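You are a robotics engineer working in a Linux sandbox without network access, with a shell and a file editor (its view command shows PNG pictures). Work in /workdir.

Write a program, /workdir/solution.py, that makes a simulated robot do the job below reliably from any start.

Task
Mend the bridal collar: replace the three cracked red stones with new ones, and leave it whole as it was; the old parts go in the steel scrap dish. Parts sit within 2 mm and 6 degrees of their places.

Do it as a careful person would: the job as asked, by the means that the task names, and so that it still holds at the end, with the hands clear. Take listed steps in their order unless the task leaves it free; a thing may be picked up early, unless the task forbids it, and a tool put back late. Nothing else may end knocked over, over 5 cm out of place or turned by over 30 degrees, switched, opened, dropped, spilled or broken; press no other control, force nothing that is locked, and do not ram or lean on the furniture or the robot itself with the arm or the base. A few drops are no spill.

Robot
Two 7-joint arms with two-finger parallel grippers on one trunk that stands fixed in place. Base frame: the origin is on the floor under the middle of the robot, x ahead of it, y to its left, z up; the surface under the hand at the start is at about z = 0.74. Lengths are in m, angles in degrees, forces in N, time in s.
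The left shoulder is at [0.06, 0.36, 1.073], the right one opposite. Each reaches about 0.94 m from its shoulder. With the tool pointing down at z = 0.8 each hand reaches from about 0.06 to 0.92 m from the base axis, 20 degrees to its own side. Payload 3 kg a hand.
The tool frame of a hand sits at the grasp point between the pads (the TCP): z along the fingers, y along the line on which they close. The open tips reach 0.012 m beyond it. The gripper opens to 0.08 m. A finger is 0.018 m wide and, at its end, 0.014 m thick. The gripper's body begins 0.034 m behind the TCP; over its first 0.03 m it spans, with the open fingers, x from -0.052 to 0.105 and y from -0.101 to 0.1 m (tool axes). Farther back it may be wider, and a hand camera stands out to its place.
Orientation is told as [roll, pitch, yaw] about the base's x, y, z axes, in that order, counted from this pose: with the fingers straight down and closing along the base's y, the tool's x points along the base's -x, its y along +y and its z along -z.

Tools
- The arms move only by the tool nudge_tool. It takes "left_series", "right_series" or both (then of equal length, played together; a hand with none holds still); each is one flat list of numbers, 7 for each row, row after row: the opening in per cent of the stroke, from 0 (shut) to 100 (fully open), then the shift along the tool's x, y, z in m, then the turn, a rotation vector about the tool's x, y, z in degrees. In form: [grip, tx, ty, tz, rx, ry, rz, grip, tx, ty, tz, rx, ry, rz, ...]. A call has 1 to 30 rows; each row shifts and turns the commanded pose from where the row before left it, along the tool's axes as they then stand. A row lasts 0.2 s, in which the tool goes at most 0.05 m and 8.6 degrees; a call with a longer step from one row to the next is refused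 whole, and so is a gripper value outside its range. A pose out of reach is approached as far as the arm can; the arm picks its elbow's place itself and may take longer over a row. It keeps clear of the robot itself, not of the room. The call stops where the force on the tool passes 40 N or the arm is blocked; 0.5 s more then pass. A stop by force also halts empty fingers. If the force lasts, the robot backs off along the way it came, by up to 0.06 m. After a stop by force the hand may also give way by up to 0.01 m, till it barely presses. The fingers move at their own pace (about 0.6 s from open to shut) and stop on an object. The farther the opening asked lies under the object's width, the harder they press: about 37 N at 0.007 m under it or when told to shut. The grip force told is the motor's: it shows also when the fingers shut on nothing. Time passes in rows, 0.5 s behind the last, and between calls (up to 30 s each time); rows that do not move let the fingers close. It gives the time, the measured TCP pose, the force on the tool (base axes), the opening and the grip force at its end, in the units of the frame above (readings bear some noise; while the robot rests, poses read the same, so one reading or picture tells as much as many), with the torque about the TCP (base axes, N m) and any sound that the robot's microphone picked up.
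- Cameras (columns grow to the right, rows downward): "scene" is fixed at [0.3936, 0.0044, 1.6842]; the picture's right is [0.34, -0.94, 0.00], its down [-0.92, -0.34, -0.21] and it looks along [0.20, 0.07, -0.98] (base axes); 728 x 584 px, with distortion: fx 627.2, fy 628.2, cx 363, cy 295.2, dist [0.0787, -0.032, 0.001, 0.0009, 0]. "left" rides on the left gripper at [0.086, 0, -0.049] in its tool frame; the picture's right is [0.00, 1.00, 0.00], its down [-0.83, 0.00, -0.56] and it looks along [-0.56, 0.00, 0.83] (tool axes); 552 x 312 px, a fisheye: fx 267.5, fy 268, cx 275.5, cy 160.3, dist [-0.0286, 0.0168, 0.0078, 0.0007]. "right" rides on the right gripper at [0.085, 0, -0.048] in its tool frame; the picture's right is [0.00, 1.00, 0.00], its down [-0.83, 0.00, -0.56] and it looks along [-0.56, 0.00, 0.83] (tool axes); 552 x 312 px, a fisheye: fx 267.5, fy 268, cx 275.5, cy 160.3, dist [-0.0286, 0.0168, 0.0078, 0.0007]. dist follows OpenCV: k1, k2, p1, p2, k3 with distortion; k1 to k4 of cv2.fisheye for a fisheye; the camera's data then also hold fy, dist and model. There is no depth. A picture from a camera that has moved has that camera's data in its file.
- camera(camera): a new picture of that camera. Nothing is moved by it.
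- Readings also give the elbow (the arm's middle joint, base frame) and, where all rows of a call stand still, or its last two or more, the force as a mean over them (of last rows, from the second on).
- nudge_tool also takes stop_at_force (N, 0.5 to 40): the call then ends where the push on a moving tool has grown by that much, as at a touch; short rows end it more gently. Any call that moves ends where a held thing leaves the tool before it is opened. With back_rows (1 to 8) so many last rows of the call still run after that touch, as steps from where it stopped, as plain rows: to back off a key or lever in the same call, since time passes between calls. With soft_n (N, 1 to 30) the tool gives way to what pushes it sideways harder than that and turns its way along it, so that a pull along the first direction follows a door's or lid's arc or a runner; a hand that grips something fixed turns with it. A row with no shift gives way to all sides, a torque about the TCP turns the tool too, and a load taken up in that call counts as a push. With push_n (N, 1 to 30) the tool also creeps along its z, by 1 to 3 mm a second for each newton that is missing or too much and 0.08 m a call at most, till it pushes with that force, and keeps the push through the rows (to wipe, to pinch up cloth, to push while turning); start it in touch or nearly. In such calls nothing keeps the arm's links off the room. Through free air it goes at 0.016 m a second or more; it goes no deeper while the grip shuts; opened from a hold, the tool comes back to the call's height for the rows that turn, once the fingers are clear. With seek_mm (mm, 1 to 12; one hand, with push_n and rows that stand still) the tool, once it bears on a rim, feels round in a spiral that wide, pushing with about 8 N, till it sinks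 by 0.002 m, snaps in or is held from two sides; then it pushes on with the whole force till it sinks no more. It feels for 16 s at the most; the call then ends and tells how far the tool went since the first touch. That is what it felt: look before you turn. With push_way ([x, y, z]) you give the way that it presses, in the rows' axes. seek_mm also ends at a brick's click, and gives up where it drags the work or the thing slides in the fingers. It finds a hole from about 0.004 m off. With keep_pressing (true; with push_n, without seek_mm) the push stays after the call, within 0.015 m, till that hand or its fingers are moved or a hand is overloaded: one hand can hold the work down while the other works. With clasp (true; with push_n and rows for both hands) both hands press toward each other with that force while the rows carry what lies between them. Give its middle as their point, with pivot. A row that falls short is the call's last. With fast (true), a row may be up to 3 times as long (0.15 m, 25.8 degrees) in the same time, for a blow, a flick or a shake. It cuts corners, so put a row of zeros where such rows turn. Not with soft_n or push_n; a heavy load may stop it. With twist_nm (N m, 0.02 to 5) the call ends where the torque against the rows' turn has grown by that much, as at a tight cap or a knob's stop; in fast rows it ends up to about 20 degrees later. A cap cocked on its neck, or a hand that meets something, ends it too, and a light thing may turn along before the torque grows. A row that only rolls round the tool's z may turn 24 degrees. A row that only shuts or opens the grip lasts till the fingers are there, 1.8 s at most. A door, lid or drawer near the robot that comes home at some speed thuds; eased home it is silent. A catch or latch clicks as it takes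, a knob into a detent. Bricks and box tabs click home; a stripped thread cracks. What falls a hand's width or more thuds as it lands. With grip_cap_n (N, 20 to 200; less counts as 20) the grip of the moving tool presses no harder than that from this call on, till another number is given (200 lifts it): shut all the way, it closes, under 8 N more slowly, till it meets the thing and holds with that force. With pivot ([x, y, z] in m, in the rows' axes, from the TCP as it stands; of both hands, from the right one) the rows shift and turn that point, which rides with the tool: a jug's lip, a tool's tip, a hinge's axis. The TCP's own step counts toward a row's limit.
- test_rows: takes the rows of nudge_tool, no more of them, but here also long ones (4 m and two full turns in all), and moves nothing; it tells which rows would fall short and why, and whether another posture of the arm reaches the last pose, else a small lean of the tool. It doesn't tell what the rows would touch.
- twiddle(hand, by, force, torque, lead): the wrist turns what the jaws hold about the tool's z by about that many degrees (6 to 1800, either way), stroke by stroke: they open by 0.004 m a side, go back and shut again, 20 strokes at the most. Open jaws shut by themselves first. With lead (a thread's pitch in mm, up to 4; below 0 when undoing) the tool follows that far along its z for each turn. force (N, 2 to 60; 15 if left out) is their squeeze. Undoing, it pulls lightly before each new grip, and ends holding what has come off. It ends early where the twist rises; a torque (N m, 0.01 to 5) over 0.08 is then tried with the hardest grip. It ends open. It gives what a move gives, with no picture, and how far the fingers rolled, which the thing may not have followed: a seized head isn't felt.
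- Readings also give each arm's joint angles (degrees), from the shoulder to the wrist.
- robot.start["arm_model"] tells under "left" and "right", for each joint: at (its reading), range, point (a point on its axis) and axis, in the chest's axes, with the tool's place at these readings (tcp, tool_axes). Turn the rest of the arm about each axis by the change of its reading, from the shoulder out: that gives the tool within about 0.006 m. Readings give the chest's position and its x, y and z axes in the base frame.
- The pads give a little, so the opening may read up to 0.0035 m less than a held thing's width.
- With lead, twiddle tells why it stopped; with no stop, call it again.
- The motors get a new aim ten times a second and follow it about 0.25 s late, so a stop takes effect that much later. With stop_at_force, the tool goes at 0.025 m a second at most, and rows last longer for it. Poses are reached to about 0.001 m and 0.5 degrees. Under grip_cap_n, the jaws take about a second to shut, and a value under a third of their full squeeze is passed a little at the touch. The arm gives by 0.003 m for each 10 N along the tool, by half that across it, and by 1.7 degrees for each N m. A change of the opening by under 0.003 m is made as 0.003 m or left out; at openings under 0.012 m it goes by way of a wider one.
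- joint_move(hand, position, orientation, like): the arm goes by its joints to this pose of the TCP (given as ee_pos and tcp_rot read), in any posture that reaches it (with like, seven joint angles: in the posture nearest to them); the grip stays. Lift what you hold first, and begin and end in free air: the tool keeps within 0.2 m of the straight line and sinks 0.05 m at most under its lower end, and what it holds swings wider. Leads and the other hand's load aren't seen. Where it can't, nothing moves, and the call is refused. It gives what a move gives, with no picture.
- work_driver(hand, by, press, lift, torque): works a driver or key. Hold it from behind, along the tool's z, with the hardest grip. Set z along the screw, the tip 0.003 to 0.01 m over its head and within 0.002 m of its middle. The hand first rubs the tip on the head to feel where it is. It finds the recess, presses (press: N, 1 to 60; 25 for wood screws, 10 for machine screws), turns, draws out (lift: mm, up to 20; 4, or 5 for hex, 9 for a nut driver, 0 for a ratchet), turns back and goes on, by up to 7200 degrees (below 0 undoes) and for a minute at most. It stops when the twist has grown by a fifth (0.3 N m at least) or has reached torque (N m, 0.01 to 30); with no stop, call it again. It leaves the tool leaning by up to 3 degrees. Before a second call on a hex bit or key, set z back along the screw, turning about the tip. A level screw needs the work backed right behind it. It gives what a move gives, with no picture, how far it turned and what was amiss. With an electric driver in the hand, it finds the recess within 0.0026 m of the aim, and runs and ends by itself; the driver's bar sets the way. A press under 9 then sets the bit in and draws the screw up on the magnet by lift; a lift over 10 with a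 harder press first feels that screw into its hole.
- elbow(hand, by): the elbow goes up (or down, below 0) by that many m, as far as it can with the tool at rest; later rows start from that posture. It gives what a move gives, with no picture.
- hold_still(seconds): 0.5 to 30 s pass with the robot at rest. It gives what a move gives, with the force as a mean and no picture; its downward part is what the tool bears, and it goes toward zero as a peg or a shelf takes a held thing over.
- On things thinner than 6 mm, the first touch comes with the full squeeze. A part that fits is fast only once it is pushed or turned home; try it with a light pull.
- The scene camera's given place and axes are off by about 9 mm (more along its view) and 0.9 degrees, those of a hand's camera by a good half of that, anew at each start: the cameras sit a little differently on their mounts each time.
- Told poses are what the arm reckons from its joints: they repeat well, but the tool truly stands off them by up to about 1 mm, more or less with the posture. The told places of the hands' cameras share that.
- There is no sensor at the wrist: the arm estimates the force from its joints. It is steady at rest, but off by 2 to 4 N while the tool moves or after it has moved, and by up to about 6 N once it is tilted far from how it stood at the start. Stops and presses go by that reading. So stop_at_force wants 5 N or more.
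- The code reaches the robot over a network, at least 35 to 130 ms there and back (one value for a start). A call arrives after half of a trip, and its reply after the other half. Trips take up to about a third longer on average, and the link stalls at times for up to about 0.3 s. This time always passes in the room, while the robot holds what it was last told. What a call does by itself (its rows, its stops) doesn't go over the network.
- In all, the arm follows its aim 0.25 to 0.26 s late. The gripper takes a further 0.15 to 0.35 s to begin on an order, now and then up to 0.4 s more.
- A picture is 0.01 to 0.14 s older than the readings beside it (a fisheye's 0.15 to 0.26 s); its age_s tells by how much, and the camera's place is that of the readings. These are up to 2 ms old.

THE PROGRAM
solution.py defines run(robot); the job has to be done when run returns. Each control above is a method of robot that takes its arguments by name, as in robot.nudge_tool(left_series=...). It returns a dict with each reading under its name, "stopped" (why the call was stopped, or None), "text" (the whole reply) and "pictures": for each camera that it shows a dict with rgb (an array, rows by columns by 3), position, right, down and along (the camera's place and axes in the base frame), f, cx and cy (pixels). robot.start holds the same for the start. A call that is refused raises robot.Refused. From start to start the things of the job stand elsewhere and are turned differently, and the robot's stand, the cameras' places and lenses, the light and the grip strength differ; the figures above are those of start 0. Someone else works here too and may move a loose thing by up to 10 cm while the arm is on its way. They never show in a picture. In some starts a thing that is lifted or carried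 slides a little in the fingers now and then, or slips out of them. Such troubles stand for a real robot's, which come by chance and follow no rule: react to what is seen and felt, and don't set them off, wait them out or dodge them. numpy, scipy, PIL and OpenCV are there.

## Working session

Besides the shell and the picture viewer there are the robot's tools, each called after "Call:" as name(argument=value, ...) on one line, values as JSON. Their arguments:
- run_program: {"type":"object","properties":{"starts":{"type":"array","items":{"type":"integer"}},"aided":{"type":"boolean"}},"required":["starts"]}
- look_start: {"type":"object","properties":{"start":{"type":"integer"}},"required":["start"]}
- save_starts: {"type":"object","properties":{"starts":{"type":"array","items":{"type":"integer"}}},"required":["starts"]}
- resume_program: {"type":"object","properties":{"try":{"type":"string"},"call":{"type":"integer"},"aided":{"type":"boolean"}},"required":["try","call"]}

Start 0 reads:
time_s: 0.0
left_ee_pos: [0.5242, 0.3013, 1.0815]
left_tcp_rot: [0.0, 0.0, 0.0]
left_wrist_force: [0.0, 0.0, 0.0]
left_wrist_torque: [0.0, 0.0, 0.0]
left_finger_gap: 0.0801
left_grip_force: 0.0
left_joint angles: [2.4, -14.1, 4.6, 132.6, 1.3, 61.5, 6.2]
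left_elbow: [0.0619, 0.3531, 1.4002]
right_ee_pos: [0.474, -0.2026, 1.0098]
right_tcp_rot: [0.0, 0.0, 0.0]
right_wrist_force: [0.0, 0.0, 0.0]
right_wrist_torque: [0.0, 0.0, 0.0]
right_finger_gap: 0.0801
right_grip_force: 0.1
right_joint angles: [11.9, -13.5, 8.9, 143.2, 2.7, 50.2, 18.7]
right_elbow: [0.0629, -0.3458, 1.3991]
chest position: [0.0001, -0.0, 1.0729]
chest axes: [[1.0, 0.0, 0.0], [0.0, 1.0, 0.0], [0.0, 0.0, 1.0]]
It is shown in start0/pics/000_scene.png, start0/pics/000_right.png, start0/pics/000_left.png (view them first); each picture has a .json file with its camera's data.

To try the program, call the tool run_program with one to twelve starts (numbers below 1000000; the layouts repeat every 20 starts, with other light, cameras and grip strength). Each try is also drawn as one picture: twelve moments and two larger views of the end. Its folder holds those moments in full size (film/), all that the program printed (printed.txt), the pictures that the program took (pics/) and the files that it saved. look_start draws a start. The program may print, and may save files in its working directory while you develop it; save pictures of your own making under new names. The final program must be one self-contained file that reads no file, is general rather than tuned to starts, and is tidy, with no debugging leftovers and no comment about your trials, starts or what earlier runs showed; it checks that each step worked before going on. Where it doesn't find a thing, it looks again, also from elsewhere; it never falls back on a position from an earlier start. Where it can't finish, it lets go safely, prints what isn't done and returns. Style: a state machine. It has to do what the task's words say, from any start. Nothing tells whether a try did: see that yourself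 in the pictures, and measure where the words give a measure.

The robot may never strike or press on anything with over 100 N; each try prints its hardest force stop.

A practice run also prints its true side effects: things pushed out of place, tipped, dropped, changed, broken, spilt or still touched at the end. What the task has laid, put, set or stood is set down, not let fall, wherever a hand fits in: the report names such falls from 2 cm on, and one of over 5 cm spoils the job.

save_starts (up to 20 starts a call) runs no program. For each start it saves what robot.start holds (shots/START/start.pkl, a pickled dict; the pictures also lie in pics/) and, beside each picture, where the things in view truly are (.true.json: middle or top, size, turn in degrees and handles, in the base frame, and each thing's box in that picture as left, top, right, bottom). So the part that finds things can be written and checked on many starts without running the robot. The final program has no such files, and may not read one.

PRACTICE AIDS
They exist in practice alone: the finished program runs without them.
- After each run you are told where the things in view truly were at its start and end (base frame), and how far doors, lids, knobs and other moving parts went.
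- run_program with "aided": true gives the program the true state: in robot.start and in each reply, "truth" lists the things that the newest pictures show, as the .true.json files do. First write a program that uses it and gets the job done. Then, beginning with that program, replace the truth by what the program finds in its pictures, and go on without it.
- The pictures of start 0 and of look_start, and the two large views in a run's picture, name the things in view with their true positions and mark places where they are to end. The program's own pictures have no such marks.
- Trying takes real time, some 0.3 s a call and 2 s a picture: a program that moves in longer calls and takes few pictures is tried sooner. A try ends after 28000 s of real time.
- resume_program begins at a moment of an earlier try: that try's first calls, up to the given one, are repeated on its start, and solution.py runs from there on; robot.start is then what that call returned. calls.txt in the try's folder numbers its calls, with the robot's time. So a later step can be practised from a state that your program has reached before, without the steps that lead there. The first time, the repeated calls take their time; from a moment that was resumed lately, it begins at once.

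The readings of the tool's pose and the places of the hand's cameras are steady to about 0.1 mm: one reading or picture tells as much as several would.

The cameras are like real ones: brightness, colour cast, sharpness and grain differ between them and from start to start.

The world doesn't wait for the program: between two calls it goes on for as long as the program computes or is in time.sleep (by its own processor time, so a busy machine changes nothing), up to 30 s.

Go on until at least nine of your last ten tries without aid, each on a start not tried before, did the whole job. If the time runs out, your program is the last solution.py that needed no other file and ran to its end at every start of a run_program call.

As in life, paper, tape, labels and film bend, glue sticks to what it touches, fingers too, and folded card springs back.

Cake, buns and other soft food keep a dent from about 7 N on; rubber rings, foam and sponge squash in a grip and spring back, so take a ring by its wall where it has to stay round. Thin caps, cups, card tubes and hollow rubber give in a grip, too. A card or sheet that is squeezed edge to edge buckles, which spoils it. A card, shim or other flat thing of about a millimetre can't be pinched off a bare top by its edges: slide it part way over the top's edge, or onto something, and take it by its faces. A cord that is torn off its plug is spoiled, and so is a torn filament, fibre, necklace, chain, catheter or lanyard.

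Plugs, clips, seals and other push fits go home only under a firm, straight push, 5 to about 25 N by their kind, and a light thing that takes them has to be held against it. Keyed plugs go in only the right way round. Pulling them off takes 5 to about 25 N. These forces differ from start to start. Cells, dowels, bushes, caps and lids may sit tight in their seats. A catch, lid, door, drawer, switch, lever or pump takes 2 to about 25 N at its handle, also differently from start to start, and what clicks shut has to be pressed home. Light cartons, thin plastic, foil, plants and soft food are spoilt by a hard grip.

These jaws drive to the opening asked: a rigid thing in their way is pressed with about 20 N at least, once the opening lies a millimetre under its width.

```bash
cd /workdir; ls -laR . | head -50; cat start0/pics/*.json; nproc; free -g; python3 -c "import cv2, scipy, numpy; print(cv2.__version__, scipy.__version__, numpy.__version__)"
```

```text
.:
total 16
drwxr-xr-x  4 agent agent 4096 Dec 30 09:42 .
drwxr-xr-x 22 root  root  4096 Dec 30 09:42 ..
drwxr-xr-x  2 agent agent 4096 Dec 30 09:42 pics
drwxr-xr-x  3 agent agent 4096 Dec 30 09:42 start0

./pics:
total 8
drwxr-xr-x 2 agent agent 4096 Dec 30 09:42 .
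drwxr-xr-x 4 agent agent 4096 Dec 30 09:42 ..

./start0:
total 12
drwxr-xr-x 3 agent agent 4096 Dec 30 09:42 .
drwxr-xr-x 4 agent agent 4096 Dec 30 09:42 ..
drwxr-xr-x 2 agent agent 4096 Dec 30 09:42 pics

./start0/pics:
total 1012
drwxr-xr-x 2 agent agent   4096 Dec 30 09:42 .
drwxr-xr-x 3 agent agent   4096 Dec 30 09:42 ..
-rw-r--r-- 1 agent agent    272 Jan  1  1970 000_left.json
-rw-r--r-- 1 agent agent 243343 Jan  1  1970 000_left.png
-rw-r--r-- 1 agent agent    273 Jan  1  1970 000_right.json
-rw-r--r-- 1 agent agent 219007 Jan  1  1970 000_right.png
-rw-r--r-- 1 agent agent    274 Jan  1  1970 000_scene.json
-rw-r--r-- 1 agent agent 548270 Jan  1  1970 000_scene.png
{"position": [0.4389, 0.3018, 1.1304], "right": [0.0002, 1.0, -0.0017], "down": [0.8273, 0.0007, 0.5618], "along": [0.5618, -0.0014, -0.8273], "f": 267.5, "cx": 275.5, "cy": 160.3, "fy": 268.0, "dist": [-0.0286, 0.0168, 0.0078, 0.0007], "model": "fisheye", "age_s": 0.197}{"position": [0.388, -0.2029, 1.0581], "right": [-0.0001, 1.0, -0.0012], "down": [0.8274, 0.0007, 0.5615], "along": [0.5615, -0.0009, -0.8274], "f": 267.5, "cx": 275.5, "cy": 160.3, "fy": 268.0, "dist": [-0.0286, 0.0168, 0.0078, 0.0007], "model": "fisheye", "age_s": 0.213}{"position": [0.3936, 0.0044, 1.6842], "right": [0.3431, -0.9393, 0.0], "down": [-0.9185, -0.3355, -0.2093], "along": [0.1966, 0.0718, -0.9778], "f": 627.2, "cx": 363.0, "cy": 295.2, "fy": 628.2, "dist": [0.0787, -0.032, 0.001, 0.0009, 0], "model": "radial", "age_s": 0.039}2
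               total        used        free      shared  buff/cache   available
Mem:               3           0           3           0           0           3
Swap:              0           0           0
4.12.0 1.16.1 2.3.5
```

View /workdir/start0/pics/000_scene.png

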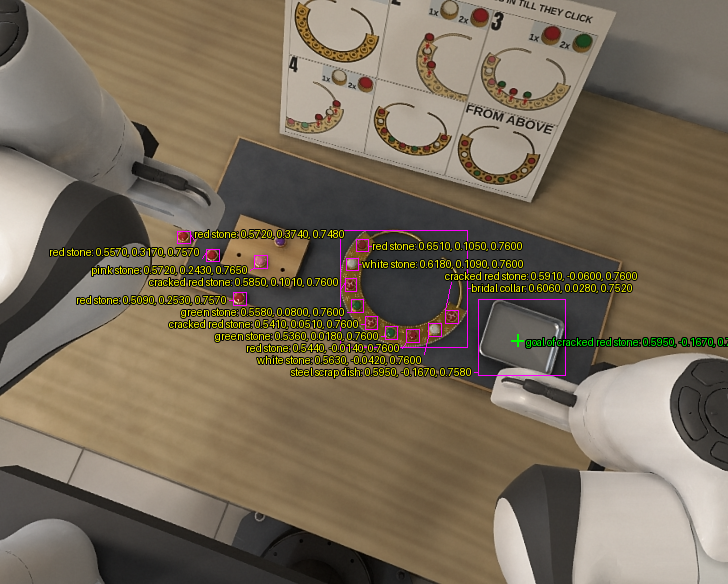

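View /workdir/start0/pics/000_right.png

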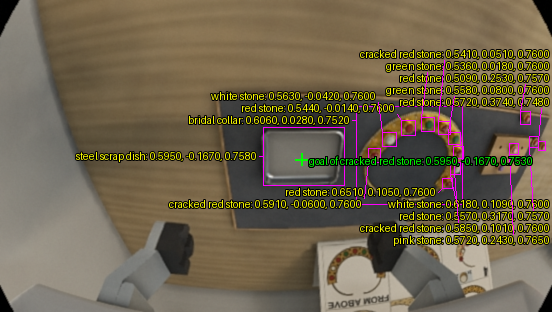

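View /workdir/start0/pics/000_left.png

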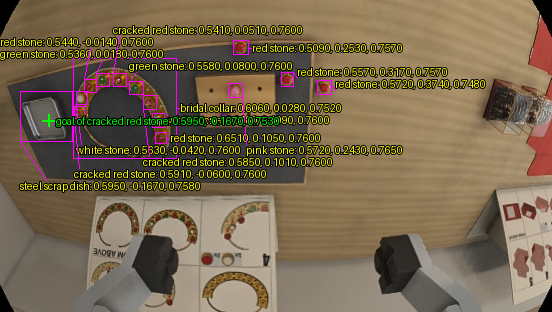

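Call:
save_starts(starts=[0,1,2,3,4,5,6,7,8,9,10,11,12,13,14,15,16,17,18,19])

```text
shots/0: start.pkl, pics/000_scene.true.json, pics/000_right.true.json, pics/000_left.true.json
shots/1: start.pkl, pics/000_scene.true.json, pics/000_right.true.json, pics/000_left.true.json
shots/2: start.pkl, pics/000_scene.true.json, pics/000_right.true.json, pics/000_left.true.json
shots/3: start.pkl, pics/000_scene.true.json, pics/000_right.true.json, pics/000_left.true.json
shots/4: start.pkl, pics/000_scene.true.json, pics/000_right.true.json, pics/000_left.true.json
shots/5: start.pkl, pics/000_scene.true.json, pics/000_right.true.json, pics/000_left.true.json
shots/6: start.pkl, pics/000_scene.true.json, pics/000_right.true.json, pics/000_left.true.json
shots/7: start.pkl, pics/000_scene.true.json, pics/000_right.true.json, pics/000_left.true.json
shots/8: start.pkl, pics/000_scene.true.json, pics/000_right.true.json, pics/000_left.true.json
shots/9: start.pkl, pics/000_scene.true.json, pics/000_right.true.json, pics/000_left.true.json
shots/10: start.pkl, pics/000_scene.true.json, pics/000_right.true.json, pics/000_left.true.json
shots/11: start.pkl, pics/000_scene.true.json, pics/000_right.true.json, pics/000_left.true.json
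shots/12: start.pkl, pics/000_scene.true.json, pics/000_right.true.json, pics/000_left.true.json
shots/13: start.pkl, pics/000_scene.true.json, pics/000_right.true.json, pics/000_left.true.json
shots/14: start.pkl, pics/000_scene.true.json, pics/000_right.true.json, pics/000_left.true.json
shots/15: start.pkl, pics/000_scene.true.json, pics/000_right.true.json, pics/000_left.true.json
shots/16: start.pkl, pics/000_scene.true.json, pics/000_right.true.json, pics/000_left.true.json
shots/17: start.pkl, pics/000_scene.true.json, pics/000_right.true.json, pics/000_left.true.json
shots/18: start.pkl, pics/000_scene.true.json, pics/000_right.true.json, pics/000_left.true.json
shots/19: start.pkl, pics/000_scene.true.json, pics/000_right.true.json, pics/000_left.true.json
```

```bash
cd /workdir; ls shots/0 shots/0/pics; cat shots/0/pics/000_scene.true.json; python3 -c "
import pickle
d=pickle.load(open('shots/0/start.pkl','rb'))
for k,v in d.items():
    if k=='pictures':
        for c,p in v.items(): print(c,{a:(b if a!='rgb' else b.shape) for a,b in p.items()})
    else: print(k,':',v)
"
```

```text
shots/0:
pics
start.pkl

shots/0/pics:
000_left.json
000_left.png
000_left.true.json
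000_right.json
000_right.png
000_right.true.json
000_scene.json
000_scene.png
000_scene.true.json
{"time_s": 0.0, "things": [{"name": "bridal collar", "centre": [0.606, 0.028, 0.752], "size": [0.207, 0.169, 0.007], "yaw": -110.0, "tilt": 0, "foot_top_z": [0.748, 0.755], "box": [340, 230, 467, 347]}, {"name": "red stone", "centre": [0.651, 0.105, 0.76], "size": [0.018, 0.018, 0.016], "yaw": -110.0, "tilt": 0, "foot_top_z": [0.751, 0.768], "box": [356, 239, 368, 251]}, {"name": "white stone", "centre": [0.618, 0.109, 0.76], "size": [0.018, 0.018, 0.016], "yaw": -110.0, "tilt": 0, "foot_top_z": [0.751, 0.768], "box": [346, 258, 358, 270]}, {"name": "red stone", "centre": [0.572, 0.374, 0.748], "size": [0.018, 0.018, 0.016], "yaw": -128.0, "tilt": 0, "foot_top_z": [0.74, 0.756], "box": [177, 231, 190, 243]}, {"name": "green stone", "centre": [0.558, 0.08, 0.76], "size": [0.018, 0.018, 0.016], "yaw": -110.0, "tilt": 0, "foot_top_z": [0.751, 0.768], "box": [351, 299, 363, 312]}, {"name": "red stone", "centre": [0.509, 0.253, 0.757], "size": [0.018, 0.018, 0.016], "yaw": 153.0, "tilt": 0, "foot_top_z": [0.749, 0.765], "box": [233, 292, 246, 305]}, {"name": "green stone", "centre": [0.536, 0.018, 0.76], "size": [0.018, 0.018, 0.016], "yaw": -110.0, "tilt": 0, "foot_top_z": [0.751, 0.768], "box": [385, 326, 397, 339]}, {"name": "red stone", "centre": [0.544, -0.014, 0.76], "size": [0.018, 0.018, 0.016], "yaw": -110.0, "tilt": 0, "foot_top_z": [0.751, 0.768], "box": [406, 329, 419, 342]}, {"name": "white stone", "centre": [0.563, -0.042, 0.76], "size": [0.018, 0.018, 0.016], "yaw": -110.0, "tilt": 0, "foot_top_z": [0.751, 0.768], "box": [428, 323, 441, 336]}, {"name": "red stone", "centre": [0.557, 0.317, 0.757], "size": [0.018, 0.018, 0.016], "yaw": -76.0, "tilt": 0, "foot_top_z":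 [0.749, 0.765], "box": [206, 249, 219, 261]}, {"name": "cracked red stone", "centre": [0.585, 0.101, 0.76], "size": [0.018, 0.018, 0.016], "yaw": -110.0, "tilt": 0, "foot_top_z": [0.751, 0.768], "box": [345, 278, 356, 291]}, {"name": "cracked red stone", "centre": [0.541, 0.051, 0.76], "size": [0.018, 0.018, 0.016], "yaw": -110.0, "tilt": 0, "foot_top_z": [0.751, 0.768], "box": [365, 316, 377, 329]}, {"name": "cracked red stone", "centre": [0.591, -0.06, 0.76], "size": [0.018, 0.018, 0.016], "yaw": -110.0, "tilt": 0, "foot_top_z": [0.751, 0.768], "box": [445, 310, 458, 323]}, {"name": "dish", "top": [0.595, -0.167, 0.753], "size": [0.104, 0.084], "yaw": -90.0}, {"name": "steel scrap dish", "centre": [0.595, -0.167, 0.758], "size": [0.11, 0.09, 0.018], "yaw": -90.0, "tilt": 0, "foot_top_z": [0.749, 0.767], "box": [478, 299, 565, 375]}, {"name": "pink stone", "centre": [0.572, 0.243, 0.765], "size": [0.018, 0.018, 0.016], "yaw": 90.0, "tilt": 0, "foot_top_z": [0.757, 0.773], "box": [254, 255, 267, 268]}]}stopped : None
text : time_s: 0.0
left_ee_pos: [0.5242, 0.3013, 1.0815]
left_tcp_rot: [0.0, 0.0, 0.0]
left_wrist_force: [0.0, 0.0, 0.0]
left_wrist_torque: [0.0, 0.0, 0.0]
left_finger_gap: 0.0801
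left_grip_force: 0.0
left_joint angles: [2.4, -14.1, 4.6, 132.6, 1.3, 61.5, 6.2]
left_elbow: [0.0619, 0.3531, 1.4002]
right_ee_pos: [0.474, -0.2026, 1.0098]
right_tcp_rot: [0.0, 0.0, 0.0]
right_wrist_force: [0.0, 0.0, 0.0]
right_wrist_torque: [0.0, 0.0, 0.0]
right_finger_gap: 0.0801
right_grip_force: 0.1
right_joint angles: [11.9, -13.5, 8.9, 143.2, 2.7, 50.2, 18.7]
right_elbow: [0.0629, -0.3458, 1.3991]
chest position: [0.0001, -0.0, 1.0729]
chest axes: [[1.0, 0.0, 0.0], [0.0, 1.0, 0.0], [0.0, 0.0, 1.0]]
time_s : 0.0
left_ee_pos : [0.5242, 0.3013, 1.0815]
left_tcp_rot : [0.0, 0.0, 0.0]
left_wrist_force : [0.0, 0.0, 0.0]
left_wrist_torque : [0.0, 0.0, 0.0]
left_finger_gap : 0.0801
left_grip_force : 0.0
left_joint angles : [2.4, -14.1, 4.6, 132.6, 1.3, 61.5, 6.2]
left_elbow : [0.0619, 0.3531, 1.4002]
right_ee_pos : [0.474, -0.2026, 1.0098]
right_tcp_rot : [0.0, 0.0, 0.0]
right_wrist_force : [0.0, 0.0, 0.0]
right_wrist_torque : [0.0, 0.0, 0.0]
right_finger_gap : 0.0801
right_grip_force : 0.1
right_joint angles : [11.9, -13.5, 8.9, 143.2, 2.7, 50.2, 18.7]
right_elbow : [0.0629, -0.3458, 1.3991]
chest position : [0.0001, -0.0, 1.0729]
chest axes : [[1.0, 0.0, 0.0], [0.0, 1.0, 0.0], [0.0, 0.0, 1.0]]
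scene {'position': array([0.3936, 0.0044, 1.6842]), 'right': array([ 0.3431, -0.9393,  0.    ]), 'down': array([-0.9185, -0.3355, -0.2093]), 'along': array([ 0.1966,  0.0718, -0.9778]), 'f': 627.2, 'cx': 363.0, 'cy': 295.2, 'fy': 628.2, 'dist': array([ 0.0787, -0.032 ,  0.001 ,  0.0009,  0.    ]), 'model': 'radial', 'age_s': 0.039, 'rgb': (584, 728, 3)}
right {'position': array([ 0.388 , -0.2029,  1.0581]), 'right': array([-1.0e-04,  1.0e+00, -1.2e-03]), 'down': array([8.274e-01, 7.000e-04, 5.615e-01]), 'along': array([ 0.5615, -0.0009, -0.8274]), 'f': 267.5, 'cx': 275.5, 'cy': 160.3, 'fy': 268.0, 'dist': array([-0.0286,  0.0168,  0.0078,  0.0007]), 'model': 'fisheye', 'age_s': 0.213, 'rgb': (312, 552, 3)}
left {'position': array([0.4389, 0.3018, 1.1304]), 'right': array([ 2.0e-04,  1.0e+00, -1.7e-03]), 'down': array([8.273e-01, 7.000e-04, 5.618e-01]), 'along': array([ 0.5618, -0.0014, -0.8273]), 'f': 267.5, 'cx': 275.5, 'cy': 160.3, 'fy': 268.0, 'dist': array([-0.0286,  0.0168,  0.0078,  0.0007]), 'model': 'fisheye', 'age_s': 0.197, 'rgb': (312, 552, 3)}
arm_model : {'left': {'at': [2.36, -14.14, 4.59, 132.63, 1.29, 61.49, 6.18], 'range': [[-164.0, 164.0], [-99.0, 99.0], [-164.0, 164.0], [6.0, 174.0], [-164.0, 164.0], [-33.0, 179.0], [-209.0, 119.0]], 'point': [[0.06, 0.36, 0.0], [0.06, 0.36, 0.0], [-0.0171, 0.3632, 0.3064], [0.0623, 0.3533, 0.3265], [0.4366, 0.3107, 0.2156], [0.4366, 0.3107, 0.2156], [0.5241, 0.3012, 0.1086]], 'axis': [[0.0, 0.0, -1.0], [0.0412, 0.9992, 0.0], [0.2441, -0.0101, -0.9697], [0.1187, 0.9927, 0.0196], [-0.8734, 0.095, 0.4776], [0.108, 0.9942, -0.0002], [0.0003, 0.0002, 1.0]], 'slides': [False, False, False, False, False, False, False], 'tcp': [0.524, 0.3012, 0.0086], 'tool_axes': [[-1.0, 0.0003, 0.0003], [0.0003, 1.0, -0.0002], [-0.0003, -0.0002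, -1.0]]}, 'right': {'at': [11.87, -13.51, 8.86, 143.19, 2.7, 50.21, 18.74], 'range': [[-164.0, 164.0], [-99.0, 99.0], [-164.0, 164.0], [6.0, 174.0], [-164.0, 164.0], [-33.0, 179.0], [-209.0, 119.0]], 'point': [[0.06, -0.36, 0.0], [0.06, -0.36, 0.0], [-0.0122, -0.3752, 0.3073], [0.0627, -0.3465, 0.3263], [0.3908, -0.2309, 0.1438], [0.3908, -0.2309, 0.1438], [0.4741, -0.2026, 0.0368]], 'axis': [[0.0, 0.0, 1.0], [-0.2056, 0.9786, 0.0], [-0.2286, -0.048, 0.9723], [-0.3497, 0.9362, -0.036], [0.7275, 0.2471, -0.6401], [-0.3215, 0.9469, 0.0003], [-0.0002, 0.0002, -1.0]], 'slides': [False, False, False, False, False, False, False], 'tcp': [0.474, -0.2026, -0.0632], 'tool_axes': [[-1.0, -0.0002, 0.0002], [-0.0002, 1.0, 0.0002], [-0.0002, 0.0002, -1.0]]}}
```

View /workdir/shots/0/pics/000_scene.png

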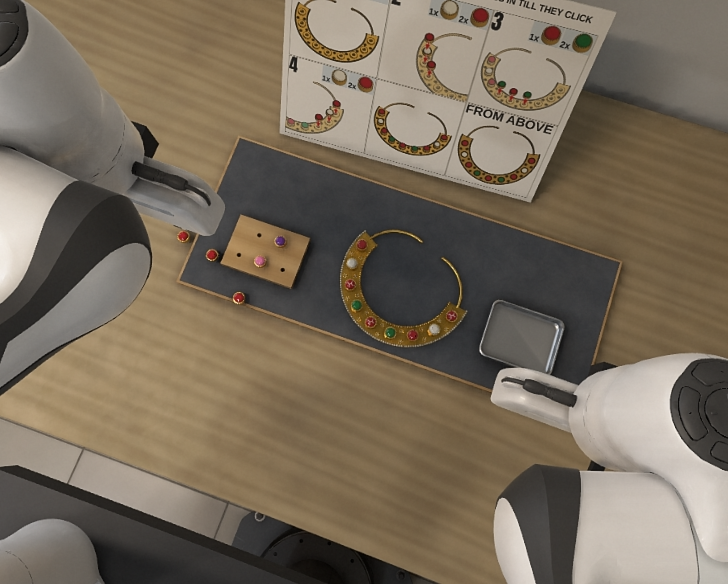

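```bash
cd /workdir; mkdir -p v; python3 -c "
from PIL import Image
for g in range(5):
    im=Image.new('RGB',(728*2,584*2))
    for i in range(4):
        im.paste(Image.open(f'shots/{g*4+i}/pics/000_scene.png'),((i%2)*728,(i//2)*584))
    im.save(f'v/sc{g}.png')
"
python3 -c "
import json,pickle
for s in range(20):
    th={}
    for c in ['scene','left','right']:
        for t in json.load(open(f'shots/{s}/pics/000_{c}.true.json'))['things']:
            th[(t['name'],tuple(t.get('centre',t.get('top'))))]=t
    d=pickle.load(open(f'shots/{s}/start.pkl','rb'))
    print('--',s,d['left_ee_pos'],d['right_ee_pos'],d['chest position'],d['left_tcp_rot'],d['right_tcp_rot'],d['pictures']['scene']['position'])
    for k,t in sorted(th.items()):
        print('   ',k[0],k[1],t['size'],t['yaw'],t.get('tilt'),t.get('foot_top_z'))
" > v/all.txt; head -150 v/all.txt
```

```text
-- 0 [0.5242, 0.3013, 1.0815] [0.474, -0.2026, 1.0098] [0.0001, -0.0, 1.0729] [0.0, 0.0, 0.0] [0.0, 0.0, 0.0] [0.3936 0.0044 1.6842]
    bridal collar (0.606, 0.028, 0.752) [0.207, 0.169, 0.007] -110.0 0 [0.748, 0.755]
    cracked red stone (0.541, 0.051, 0.76) [0.018, 0.018, 0.016] -110.0 0 [0.751, 0.768]
    cracked red stone (0.585, 0.101, 0.76) [0.018, 0.018, 0.016] -110.0 0 [0.751, 0.768]
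    cracked red stone (0.591, -0.06, 0.76) [0.018, 0.018, 0.016] -110.0 0 [0.751, 0.768]
    dish (0.595, -0.167, 0.753) [0.104, 0.084] -90.0 None None
    green stone (0.536, 0.018, 0.76) [0.018, 0.018, 0.016] -110.0 0 [0.751, 0.768]
    green stone (0.558, 0.08, 0.76) [0.018, 0.018, 0.016] -110.0 0 [0.751, 0.768]
    pink stone (0.572, 0.243, 0.765) [0.018, 0.018, 0.016] 90.0 0 [0.757, 0.773]
    red stone (0.509, 0.253, 0.757) [0.018, 0.018, 0.016] 153.0 0 [0.749, 0.765]
    red stone (0.544, -0.014, 0.76) [0.018, 0.018, 0.016] -110.0 0 [0.751, 0.768]
    red stone (0.557, 0.317, 0.757) [0.018, 0.018, 0.016] -76.0 0 [0.749, 0.765]
    red stone (0.572, 0.374, 0.748) [0.018, 0.018, 0.016] -128.0 0 [0.74, 0.756]
    red stone (0.651, 0.105, 0.76) [0.018, 0.018, 0.016] -110.0 0 [0.751, 0.768]
    steel scrap dish (0.595, -0.167, 0.758) [0.11, 0.09, 0.018] -90.0 0 [0.749, 0.767]
    white stone (0.563, -0.042, 0.76) [0.018, 0.018, 0.016] -110.0 0 [0.751, 0.768]
    white stone (0.618, 0.109, 0.76) [0.018, 0.018, 0.016] -110.0 0 [0.751, 0.768]
-- 1 [0.5156, 0.2425, 1.0729] [0.5376, -0.1579, 1.0133] [-0.0001, -0.0001, 1.0729] [0.0, 0.0, 0.1] [0.0, 0.0, 0.0] [0.3677 0.7029 1.3966]
    bridal collar (0.706, 0.084, 0.752) [0.207, 0.169, 0.007] -83.0 0 [0.748, 0.755]
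    cracked red stone (0.637, 0.075, 0.76) [0.018, 0.018, 0.016] -83.0 0 [0.751, 0.768]
    cracked red stone (0.654, 0.139, 0.76) [0.018, 0.018, 0.016] -83.0 0 [0.751, 0.768]
    cracked red stone (0.733, -0.001, 0.76) [0.018, 0.018, 0.016] -83.0 0 [0.751, 0.768]
    dish (0.64, -0.118, 0.753) [0.104, 0.084] -91.0 None None
    green stone (0.64, 0.109, 0.76) [0.018, 0.018, 0.016] -83.0 0 [0.751, 0.768]
    green stone (0.648, 0.044, 0.76) [0.018, 0.018, 0.016] -83.0 0 [0.751, 0.768]
    pink stone (0.631, 0.292, 0.765) [0.018, 0.018, 0.016] 89.0 0 [0.757, 0.773]
    red stone (0.656, 0.432, 0.748) [0.018, 0.018, 0.016] 177.0 0 [0.74, 0.756]
    red stone (0.67, 0.018, 0.76) [0.018, 0.018, 0.016] -83.0 0 [0.751, 0.768]
    red stone (0.671, 0.378, 0.757) [0.018, 0.018, 0.016] -103.0 180 [0.749, 0.765]
    red stone (0.711, 0.173, 0.76) [0.018, 0.018, 0.016] -83.0 0 [0.751, 0.768]
    red stone (0.738, 0.331, 0.757) [0.018, 0.018, 0.016] 90.0 0 [0.749, 0.765]
    steel scrap dish (0.64, -0.118, 0.758) [0.11, 0.09, 0.018] -91.0 0 [0.749, 0.767]
    white stone (0.679, 0.162, 0.76) [0.018, 0.018, 0.016] -83.0 0 [0.751, 0.768]
    white stone (0.699, 0.002, 0.76) [0.018, 0.018, 0.016] -83.0 0 [0.751, 0.768]
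-- 2 [0.6295, 0.1458, 1.0926] [0.6206, -0.3115, 1.0796] [-0.0, -0.0001, 1.0729] [0.0, 0.0, 0.1] [0.0, 0.0, 0.0] [0.1506 0.5838 1.3516]
    bridal collar (0.606, -0.017, 0.752) [0.207, 0.169, 0.007] -77.0 0 [0.748, 0.755]
    cracked red stone (0.539, -0.032, 0.76) [0.018, 0.018, 0.016] -77.0 0 [0.751, 0.768]
    cracked red stone (0.55, 0.033, 0.76) [0.018, 0.018, 0.016] -77.0 0 [0.751, 0.768]
    cracked red stone (0.642, -0.099, 0.76) [0.018, 0.018, 0.016] -77.0 0 [0.751, 0.768]
    dish (0.595, -0.205, 0.753) [0.104, 0.084] -90.0 None None
    green stone (0.538, 0.001, 0.76) [0.018, 0.018, 0.016] -77.0 0 [0.751, 0.768]
    green stone (0.553, -0.063, 0.76) [0.018, 0.018, 0.016] -77.0 0 [0.751, 0.768]
    pink stone (0.575, 0.205, 0.765) [0.018, 0.018, 0.016] 90.0 0 [0.757, 0.773]
    purple stone (0.615, 0.187, 0.765) [0.018, 0.018, 0.016] 90.0 0 [0.757, 0.773]
    red stone (0.494, 0.029, 0.748) [0.018, 0.018, 0.016] 170.0 0 [0.74, 0.756]
    red stone (0.544, 0.237, 0.757) [0.018, 0.018, 0.016] 79.0 0 [0.749, 0.765]
    red stone (0.55, 0.334, 0.748) [0.018, 0.018, 0.016] -60.0 0 [0.74, 0.756]
    red stone (0.577, -0.086, 0.76) [0.018, 0.018, 0.016] -77.0 0 [0.751, 0.768]
    red stone (0.602, 0.072, 0.76) [0.018, 0.018, 0.016] -77.0 0 [0.751, 0.768]
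    white stone (0.572, 0.058, 0.76) [0.018, 0.018, 0.016] -77.0 0 [0.751, 0.768]
    white stone (0.608, -0.099, 0.76) [0.018, 0.018, 0.016] -77.0 0 [0.751, 0.768]
-- 3 [0.5451, 0.2689, 1.0209] [0.5378, -0.1708, 1.0884] [0.0, -0.0, 1.0728] [0.0, 0.0, 0.0] [0.0, 0.0, 0.0] [0.4483 0.1187 1.6954]
    bridal collar (0.669, 0.104, 0.752) [0.207, 0.169, 0.007] -104.0 0 [0.748, 0.755]
    cracked red stone (0.602, 0.121, 0.76) [0.018, 0.018, 0.016] -104.0 0 [0.751, 0.768]
    cracked red stone (0.641, 0.174, 0.76) [0.018, 0.018, 0.016] -104.0 0 [0.751, 0.768]
    cracked red stone (0.663, 0.015, 0.76) [0.018, 0.018, 0.016] -104.0 0 [0.751, 0.768]
    dish (0.645, -0.105, 0.753) [0.104, 0.084] -90.0 None None
    green stone (0.6, 0.087, 0.76) [0.018, 0.018, 0.016] -104.0 0 [0.751, 0.768]
    green stone (0.616, 0.151, 0.76) [0.018, 0.018, 0.016] -104.0 0 [0.751, 0.768]
    pink stone (0.625, 0.305, 0.765) [0.018, 0.018, 0.016] 90.0 0 [0.757, 0.773]
    purple stone (0.665, 0.287, 0.765) [0.018, 0.018, 0.016] 90.0 0 [0.757, 0.773]
    red stone (0.544, 0.297, 0.748) [0.018, 0.018, 0.016] -121.0 0 [0.74, 0.756]
    red stone (0.583, 0.394, 0.757) [0.018, 0.018, 0.016] 19.0 0 [0.749, 0.765]
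    red stone (0.611, 0.055, 0.76) [0.018, 0.018, 0.016] -104.0 0 [0.751, 0.768]
    red stone (0.674, 0.236, 0.757) [0.018, 0.018, 0.016] 13.0 0 [0.749, 0.765]
    red stone (0.706, 0.185, 0.76) [0.018, 0.018, 0.016] -104.0 0 [0.751, 0.768]
    white stone (0.633, 0.03, 0.76) [0.018, 0.018, 0.016] -104.0 0 [0.751, 0.768]
    white stone (0.672, 0.186, 0.76) [0.018, 0.018, 0.016] -104.0 0 [0.751, 0.768]
-- 4 [0.5, 0.298, 1.0468] [0.627, -0.1773, 1.0214] [0.0001, -0.0001, 1.073] [0.0, 0.0, 0.0] [0.0, 0.0, 0.0] [0.4573 0.715  1.3716]
    bridal collar (0.657, 0.064, 0.752) [0.207, 0.169, 0.007] -100.0 0 [0.748, 0.755]
    cracked red stone (0.589, 0.076, 0.76) [0.018, 0.018, 0.016] -100.0 0 [0.751, 0.768]
    cracked red stone (0.624, 0.132, 0.76) [0.018, 0.018, 0.016] -100.0 0 [0.751, 0.768]
    cracked red stone (0.658, -0.026, 0.76) [0.018, 0.018, 0.016] -100.0 0 [0.751, 0.768]
    dish (0.6, -0.148, 0.753) [0.104, 0.084] -88.0 None None
    green stone (0.59, 0.042, 0.76) [0.018, 0.018, 0.016] -100.0 0 [0.751, 0.768]
    green stone (0.601, 0.107, 0.76) [0.018, 0.018, 0.016] -100.0 0 [0.751, 0.768]
    pink stone (0.569, 0.261, 0.765) [0.018, 0.018, 0.016] 92.0 0 [0.757, 0.773]
    red stone (0.44, 0.194, 0.748) [0.018, 0.018, 0.016] 135.0 30 [0.735, 0.761]
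    red stone (0.595, 0.384, 0.749) [0.018, 0.018, 0.016] 33.0 40 [0.735, 0.763]
    red stone (0.603, 0.011, 0.76) [0.018, 0.018, 0.016] -100.0 0 [0.751, 0.768]
    red stone (0.684, 0.342, 0.757) [0.018, 0.018, 0.016] 119.0 0 [0.749, 0.765]
    red stone (0.688, 0.148, 0.76) [0.018, 0.018, 0.016] -100.0 0 [0.751, 0.768]
    steel scrap dish (0.6, -0.148, 0.758) [0.11, 0.09, 0.018] -88.0 0 [0.749, 0.767]
    white stone (0.627, -0.013, 0.76) [0.018, 0.018, 0.016] -100.0 0 [0.751, 0.768]
    white stone (0.654, 0.146, 0.76) [0.018, 0.018, 0.016] -100.0 0 [0.751, 0.768]
-- 5 [0.4373, 0.3092, 0.9873] [0.5926, -0.1211, 1.07] [-0.0001, -0.0001, 1.073] [0.0, 0.0, 0.1] [0.0, 0.0, 0.0] [ 0.3682 -0.0734  1.6517]
    bridal collar (0.61, 0.105, 0.752) [0.207, 0.169, 0.007] -93.0 0 [0.748, 0.755]
    cracked red stone (0.542, 0.11, 0.76) [0.018, 0.018, 0.016] -93.0 0 [0.751, 0.768]
    cracked red stone (0.57, 0.169, 0.76) [0.018, 0.018, 0.016] -93.0 0 [0.751, 0.768]
    cracked red stone (0.621, 0.017, 0.76) [0.018, 0.018, 0.016] -93.0 0 [0.751, 0.768]
    dish (0.595, -0.105, 0.753) [0.104, 0.084] -90.0 None None
    green stone (0.546, 0.076, 0.76) [0.018, 0.018, 0.016] -93.0 0 [0.751, 0.768]
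    green stone (0.55, 0.142, 0.76) [0.018, 0.018, 0.016] -93.0 0 [0.751, 0.768]
    pink stone (0.575, 0.305, 0.765) [0.018, 0.018, 0.016] 90.0 0 [0.757, 0.773]
    red stone (0.498, 0.286, 0.749) [0.018, 0.018, 0.016] 73.0 39 [0.735, 0.763]
    red stone (0.545, 0.419, 0.757) [0.018, 0.018, 0.016] 91.0 0 [0.749, 0.765]
    red stone (0.563, 0.047, 0.76) [0.018, 0.018, 0.016] -93.0 0 [0.751, 0.768]
    red stone (0.617, 0.374, 0.757) [0.018, 0.018, 0.016] -29.0 0 [0.749, 0.765]
    red stone (0.632, 0.192, 0.76) [0.018, 0.018, 0.016] -93.0 0 [0.751, 0.768]
    stone holder (0.595, 0.305, 0.755) [0.116, 0.084, 0.012] -90.0 0 [0.749, 0.761]
    white stone (0.589, 0.026, 0.76) [0.018, 0.018, 0.016] -93.0 0 [0.751, 0.768]
    white stone (0.599, 0.187, 0.76) [0.018, 0.018, 0.016] -93.0 0 [0.751, 0.768]
-- 6 [0.4802, 0.2035, 0.9904] [0.6231, -0.2336, 1.0008] [-0.0001, 0.0, 1.073] [0.0, 0.1, -0.1] [0.0, 0.1, 0.0] [0.2273 0.6129 1.296 ]
    bridal collar (0.609, 0.06, 0.752) [0.207, 0.169, 0.007] -95.0 0 [0.748, 0.755]
    cracked red stone (0.54, 0.067, 0.76) [0.018, 0.018, 0.016] -95.0 0 [0.751, 0.768]
    cracked red stone (0.57, 0.125, 0.76) [0.018, 0.018, 0.016] -95.0 0 [0.751, 0.768]
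    cracked red stone (0.618, -0.028, 0.76) [0.018, 0.018, 0.016] -95.0 0 [0.751, 0.768]
    dish (0.595, -0.155, 0.753) [0.104, 0.084] -90.0 None None
    green stone (0.544, 0.033, 0.76) [0.018, 0.018, 0.016] -95.0 0 [0.751, 0.768]
    green stone (0.55, 0.099, 0.76) [0.018, 0.018, 0.016] -95.0 0 [0.751, 0.768]
    pink stone (0.575, 0.255, 0.765) [0.018, 0.018, 0.016] 90.0 0 [0.757, 0.773]
    red stone (0.475, 0.035, 0.748) [0.018, 0.018, 0.016] 53.0 180 [0.74, 0.756]
    red stone (0.495, 0.308, 0.748) [0.018, 0.018, 0.016] 154.0 0 [0.74, 0.756]
    red stone (0.53, 0.206, 0.757) [0.018, 0.018, 0.016] 85.0 0 [0.749, 0.765]
    red stone (0.56, 0.004, 0.76) [0.018, 0.018, 0.016] -95.0 0 [0.751, 0.768]
    red stone (0.632, 0.147, 0.76) [0.018, 0.018, 0.016] -95.0 0 [0.751, 0.768]
    steel scrap dish (0.595, -0.155, 0.758) [0.11, 0.09, 0.018] -90.0 0 [0.749, 0.767]
    white stone (0.586, -0.018, 0.76) [0.018, 0.018, 0.016] -95.0 0 [0.751, 0.768]
    white stone (0.599, 0.142, 0.76) [0.018, 0.018, 0.016] -95.0 0 [0.751, 0.768]
-- 7 [0.5197, 0.2616, 1.0488] [0.4889, -0.166, 0.9832] [0.0, 0.0, 1.0729] [0.0, 0.0, 0.0] [0.0, 0.1, 0.1] [0.3404 0.6576 1.3118]
    bridal collar (0.667, 0.022, 0.752) [0.207, 0.169, 0.007] -87.0 0 [0.748, 0.755]
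    cracked red stone (0.598, 0.019, 0.76) [0.018, 0.018, 0.016] -87.0 0 [0.751, 0.768]
    cracked red stone (0.619, 0.081, 0.76) [0.018, 0.018, 0.016] -87.0 0 [0.751, 0.768]
    cracked red stone (0.688, -0.064, 0.76) [0.018, 0.018, 0.016] -87.0 0 [0.751, 0.768]
    dish (0.645, -0.155, 0.753) [0.104, 0.084] -90.0 None None
    green stone (0.603, 0.052, 0.76) [0.018, 0.018, 0.016] -87.0 0 [0.751, 0.768]
    green stone (0.606, -0.014, 0.76) [0.018, 0.018, 0.016] -87.0 0 [0.751, 0.768]
    pink stone (0.625, 0.255, 0.765) [0.018, 0.018, 0.016] 90.0 0 [0.757, 0.773]
    red stone (0.494, 0.13, 0.748) [0.018, 0.018, 0.016] -148.0 29 [0.735, 0.761]
    red stone (0.525, 0.059, 0.748) [0.018, 0.018, 0.016] 98.0 180 [0.74, 0.756]
    red stone (0.588, 0.286, 0.757) [0.018, 0.018, 0.016] -16.0 0 [0.749, 0.765]
    red stone (0.626, -0.041, 0.76) [0.018, 0.018, 0.016] -87.0 0 [0.751, 0.768]
    red stone (0.678, 0.111, 0.76) [0.018, 0.018, 0.016] -87.0 0 [0.751, 0.768]
    steel scrap dish (0.645, -0.155, 0.758) [0.11, 0.09, 0.018] -90.0 0 [0.749, 0.767]
    white stone (0.646, 0.102, 0.76) [0.018, 0.018, 0.016] -87.0 0 [0.751, 0.768]
    white stone (0.655, -0.059, 0.76) [0.018, 0.018, 0.016] -87.0 0 [0.751, 0.768]
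-- 8 [0.4397, 0.2669, 1.0012] [0.5321, -0.1833, 1.027] [0.0001, -0.0, 1.073] [0.0, 0.0, 0.1] [0.0, 0.0, 0.0] [0.2824 0.698  1.2677]
    bridal collar (0.662, 0.062, 0.752) [0.207, 0.169, 0.007] -93.0 0 [0.748, 0.755]
    cracked red stone (0.594, 0.065, 0.76) [0.018, 0.018, 0.016] -93.0 0 [0.751, 0.768]
    cracked red stone (0.621, 0.125, 0.76) [0.018, 0.018, 0.016] -93.0 0 [0.751, 0.768]
    cracked red stone (0.675, -0.026, 0.76) [0.018, 0.018, 0.016] -93.0 0 [0.751, 0.768]
    dish (0.59, -0.151, 0.753) [0.104, 0.084] -91.0 None None
    green stone (0.599, 0.032, 0.76) [0.018, 0.018, 0.016] -93.0 0 [0.751, 0.768]
    green stone (0.602, 0.098, 0.76) [0.018, 0.018, 0.016] -93.0 0 [0.751, 0.768]
    pink stone (0.58, 0.259, 0.765) [0.018, 0.018, 0.016] 89.0 0 [0.757, 0.773]
    red stone (0.479, 0.206, 0.748) [0.018, 0.018, 0.016] 34.0 180 [0.74, 0.756]
    red stone (0.52, 0.357, 0.757) [0.018, 0.018, 0.016] 29.0 0 [0.749, 0.765]
    red stone (0.613, 0.165, 0.758) [0.018, 0.018, 0.016] 37.0 138 [0.744, 0.773]
    red stone (0.616, 0.003, 0.76) [0.018, 0.018, 0.016] -93.0 0 [0.751, 0.768]
    red stone (0.683, 0.149, 0.76) [0.018, 0.018, 0.016] -93.0 0 [0.751, 0.768]
```

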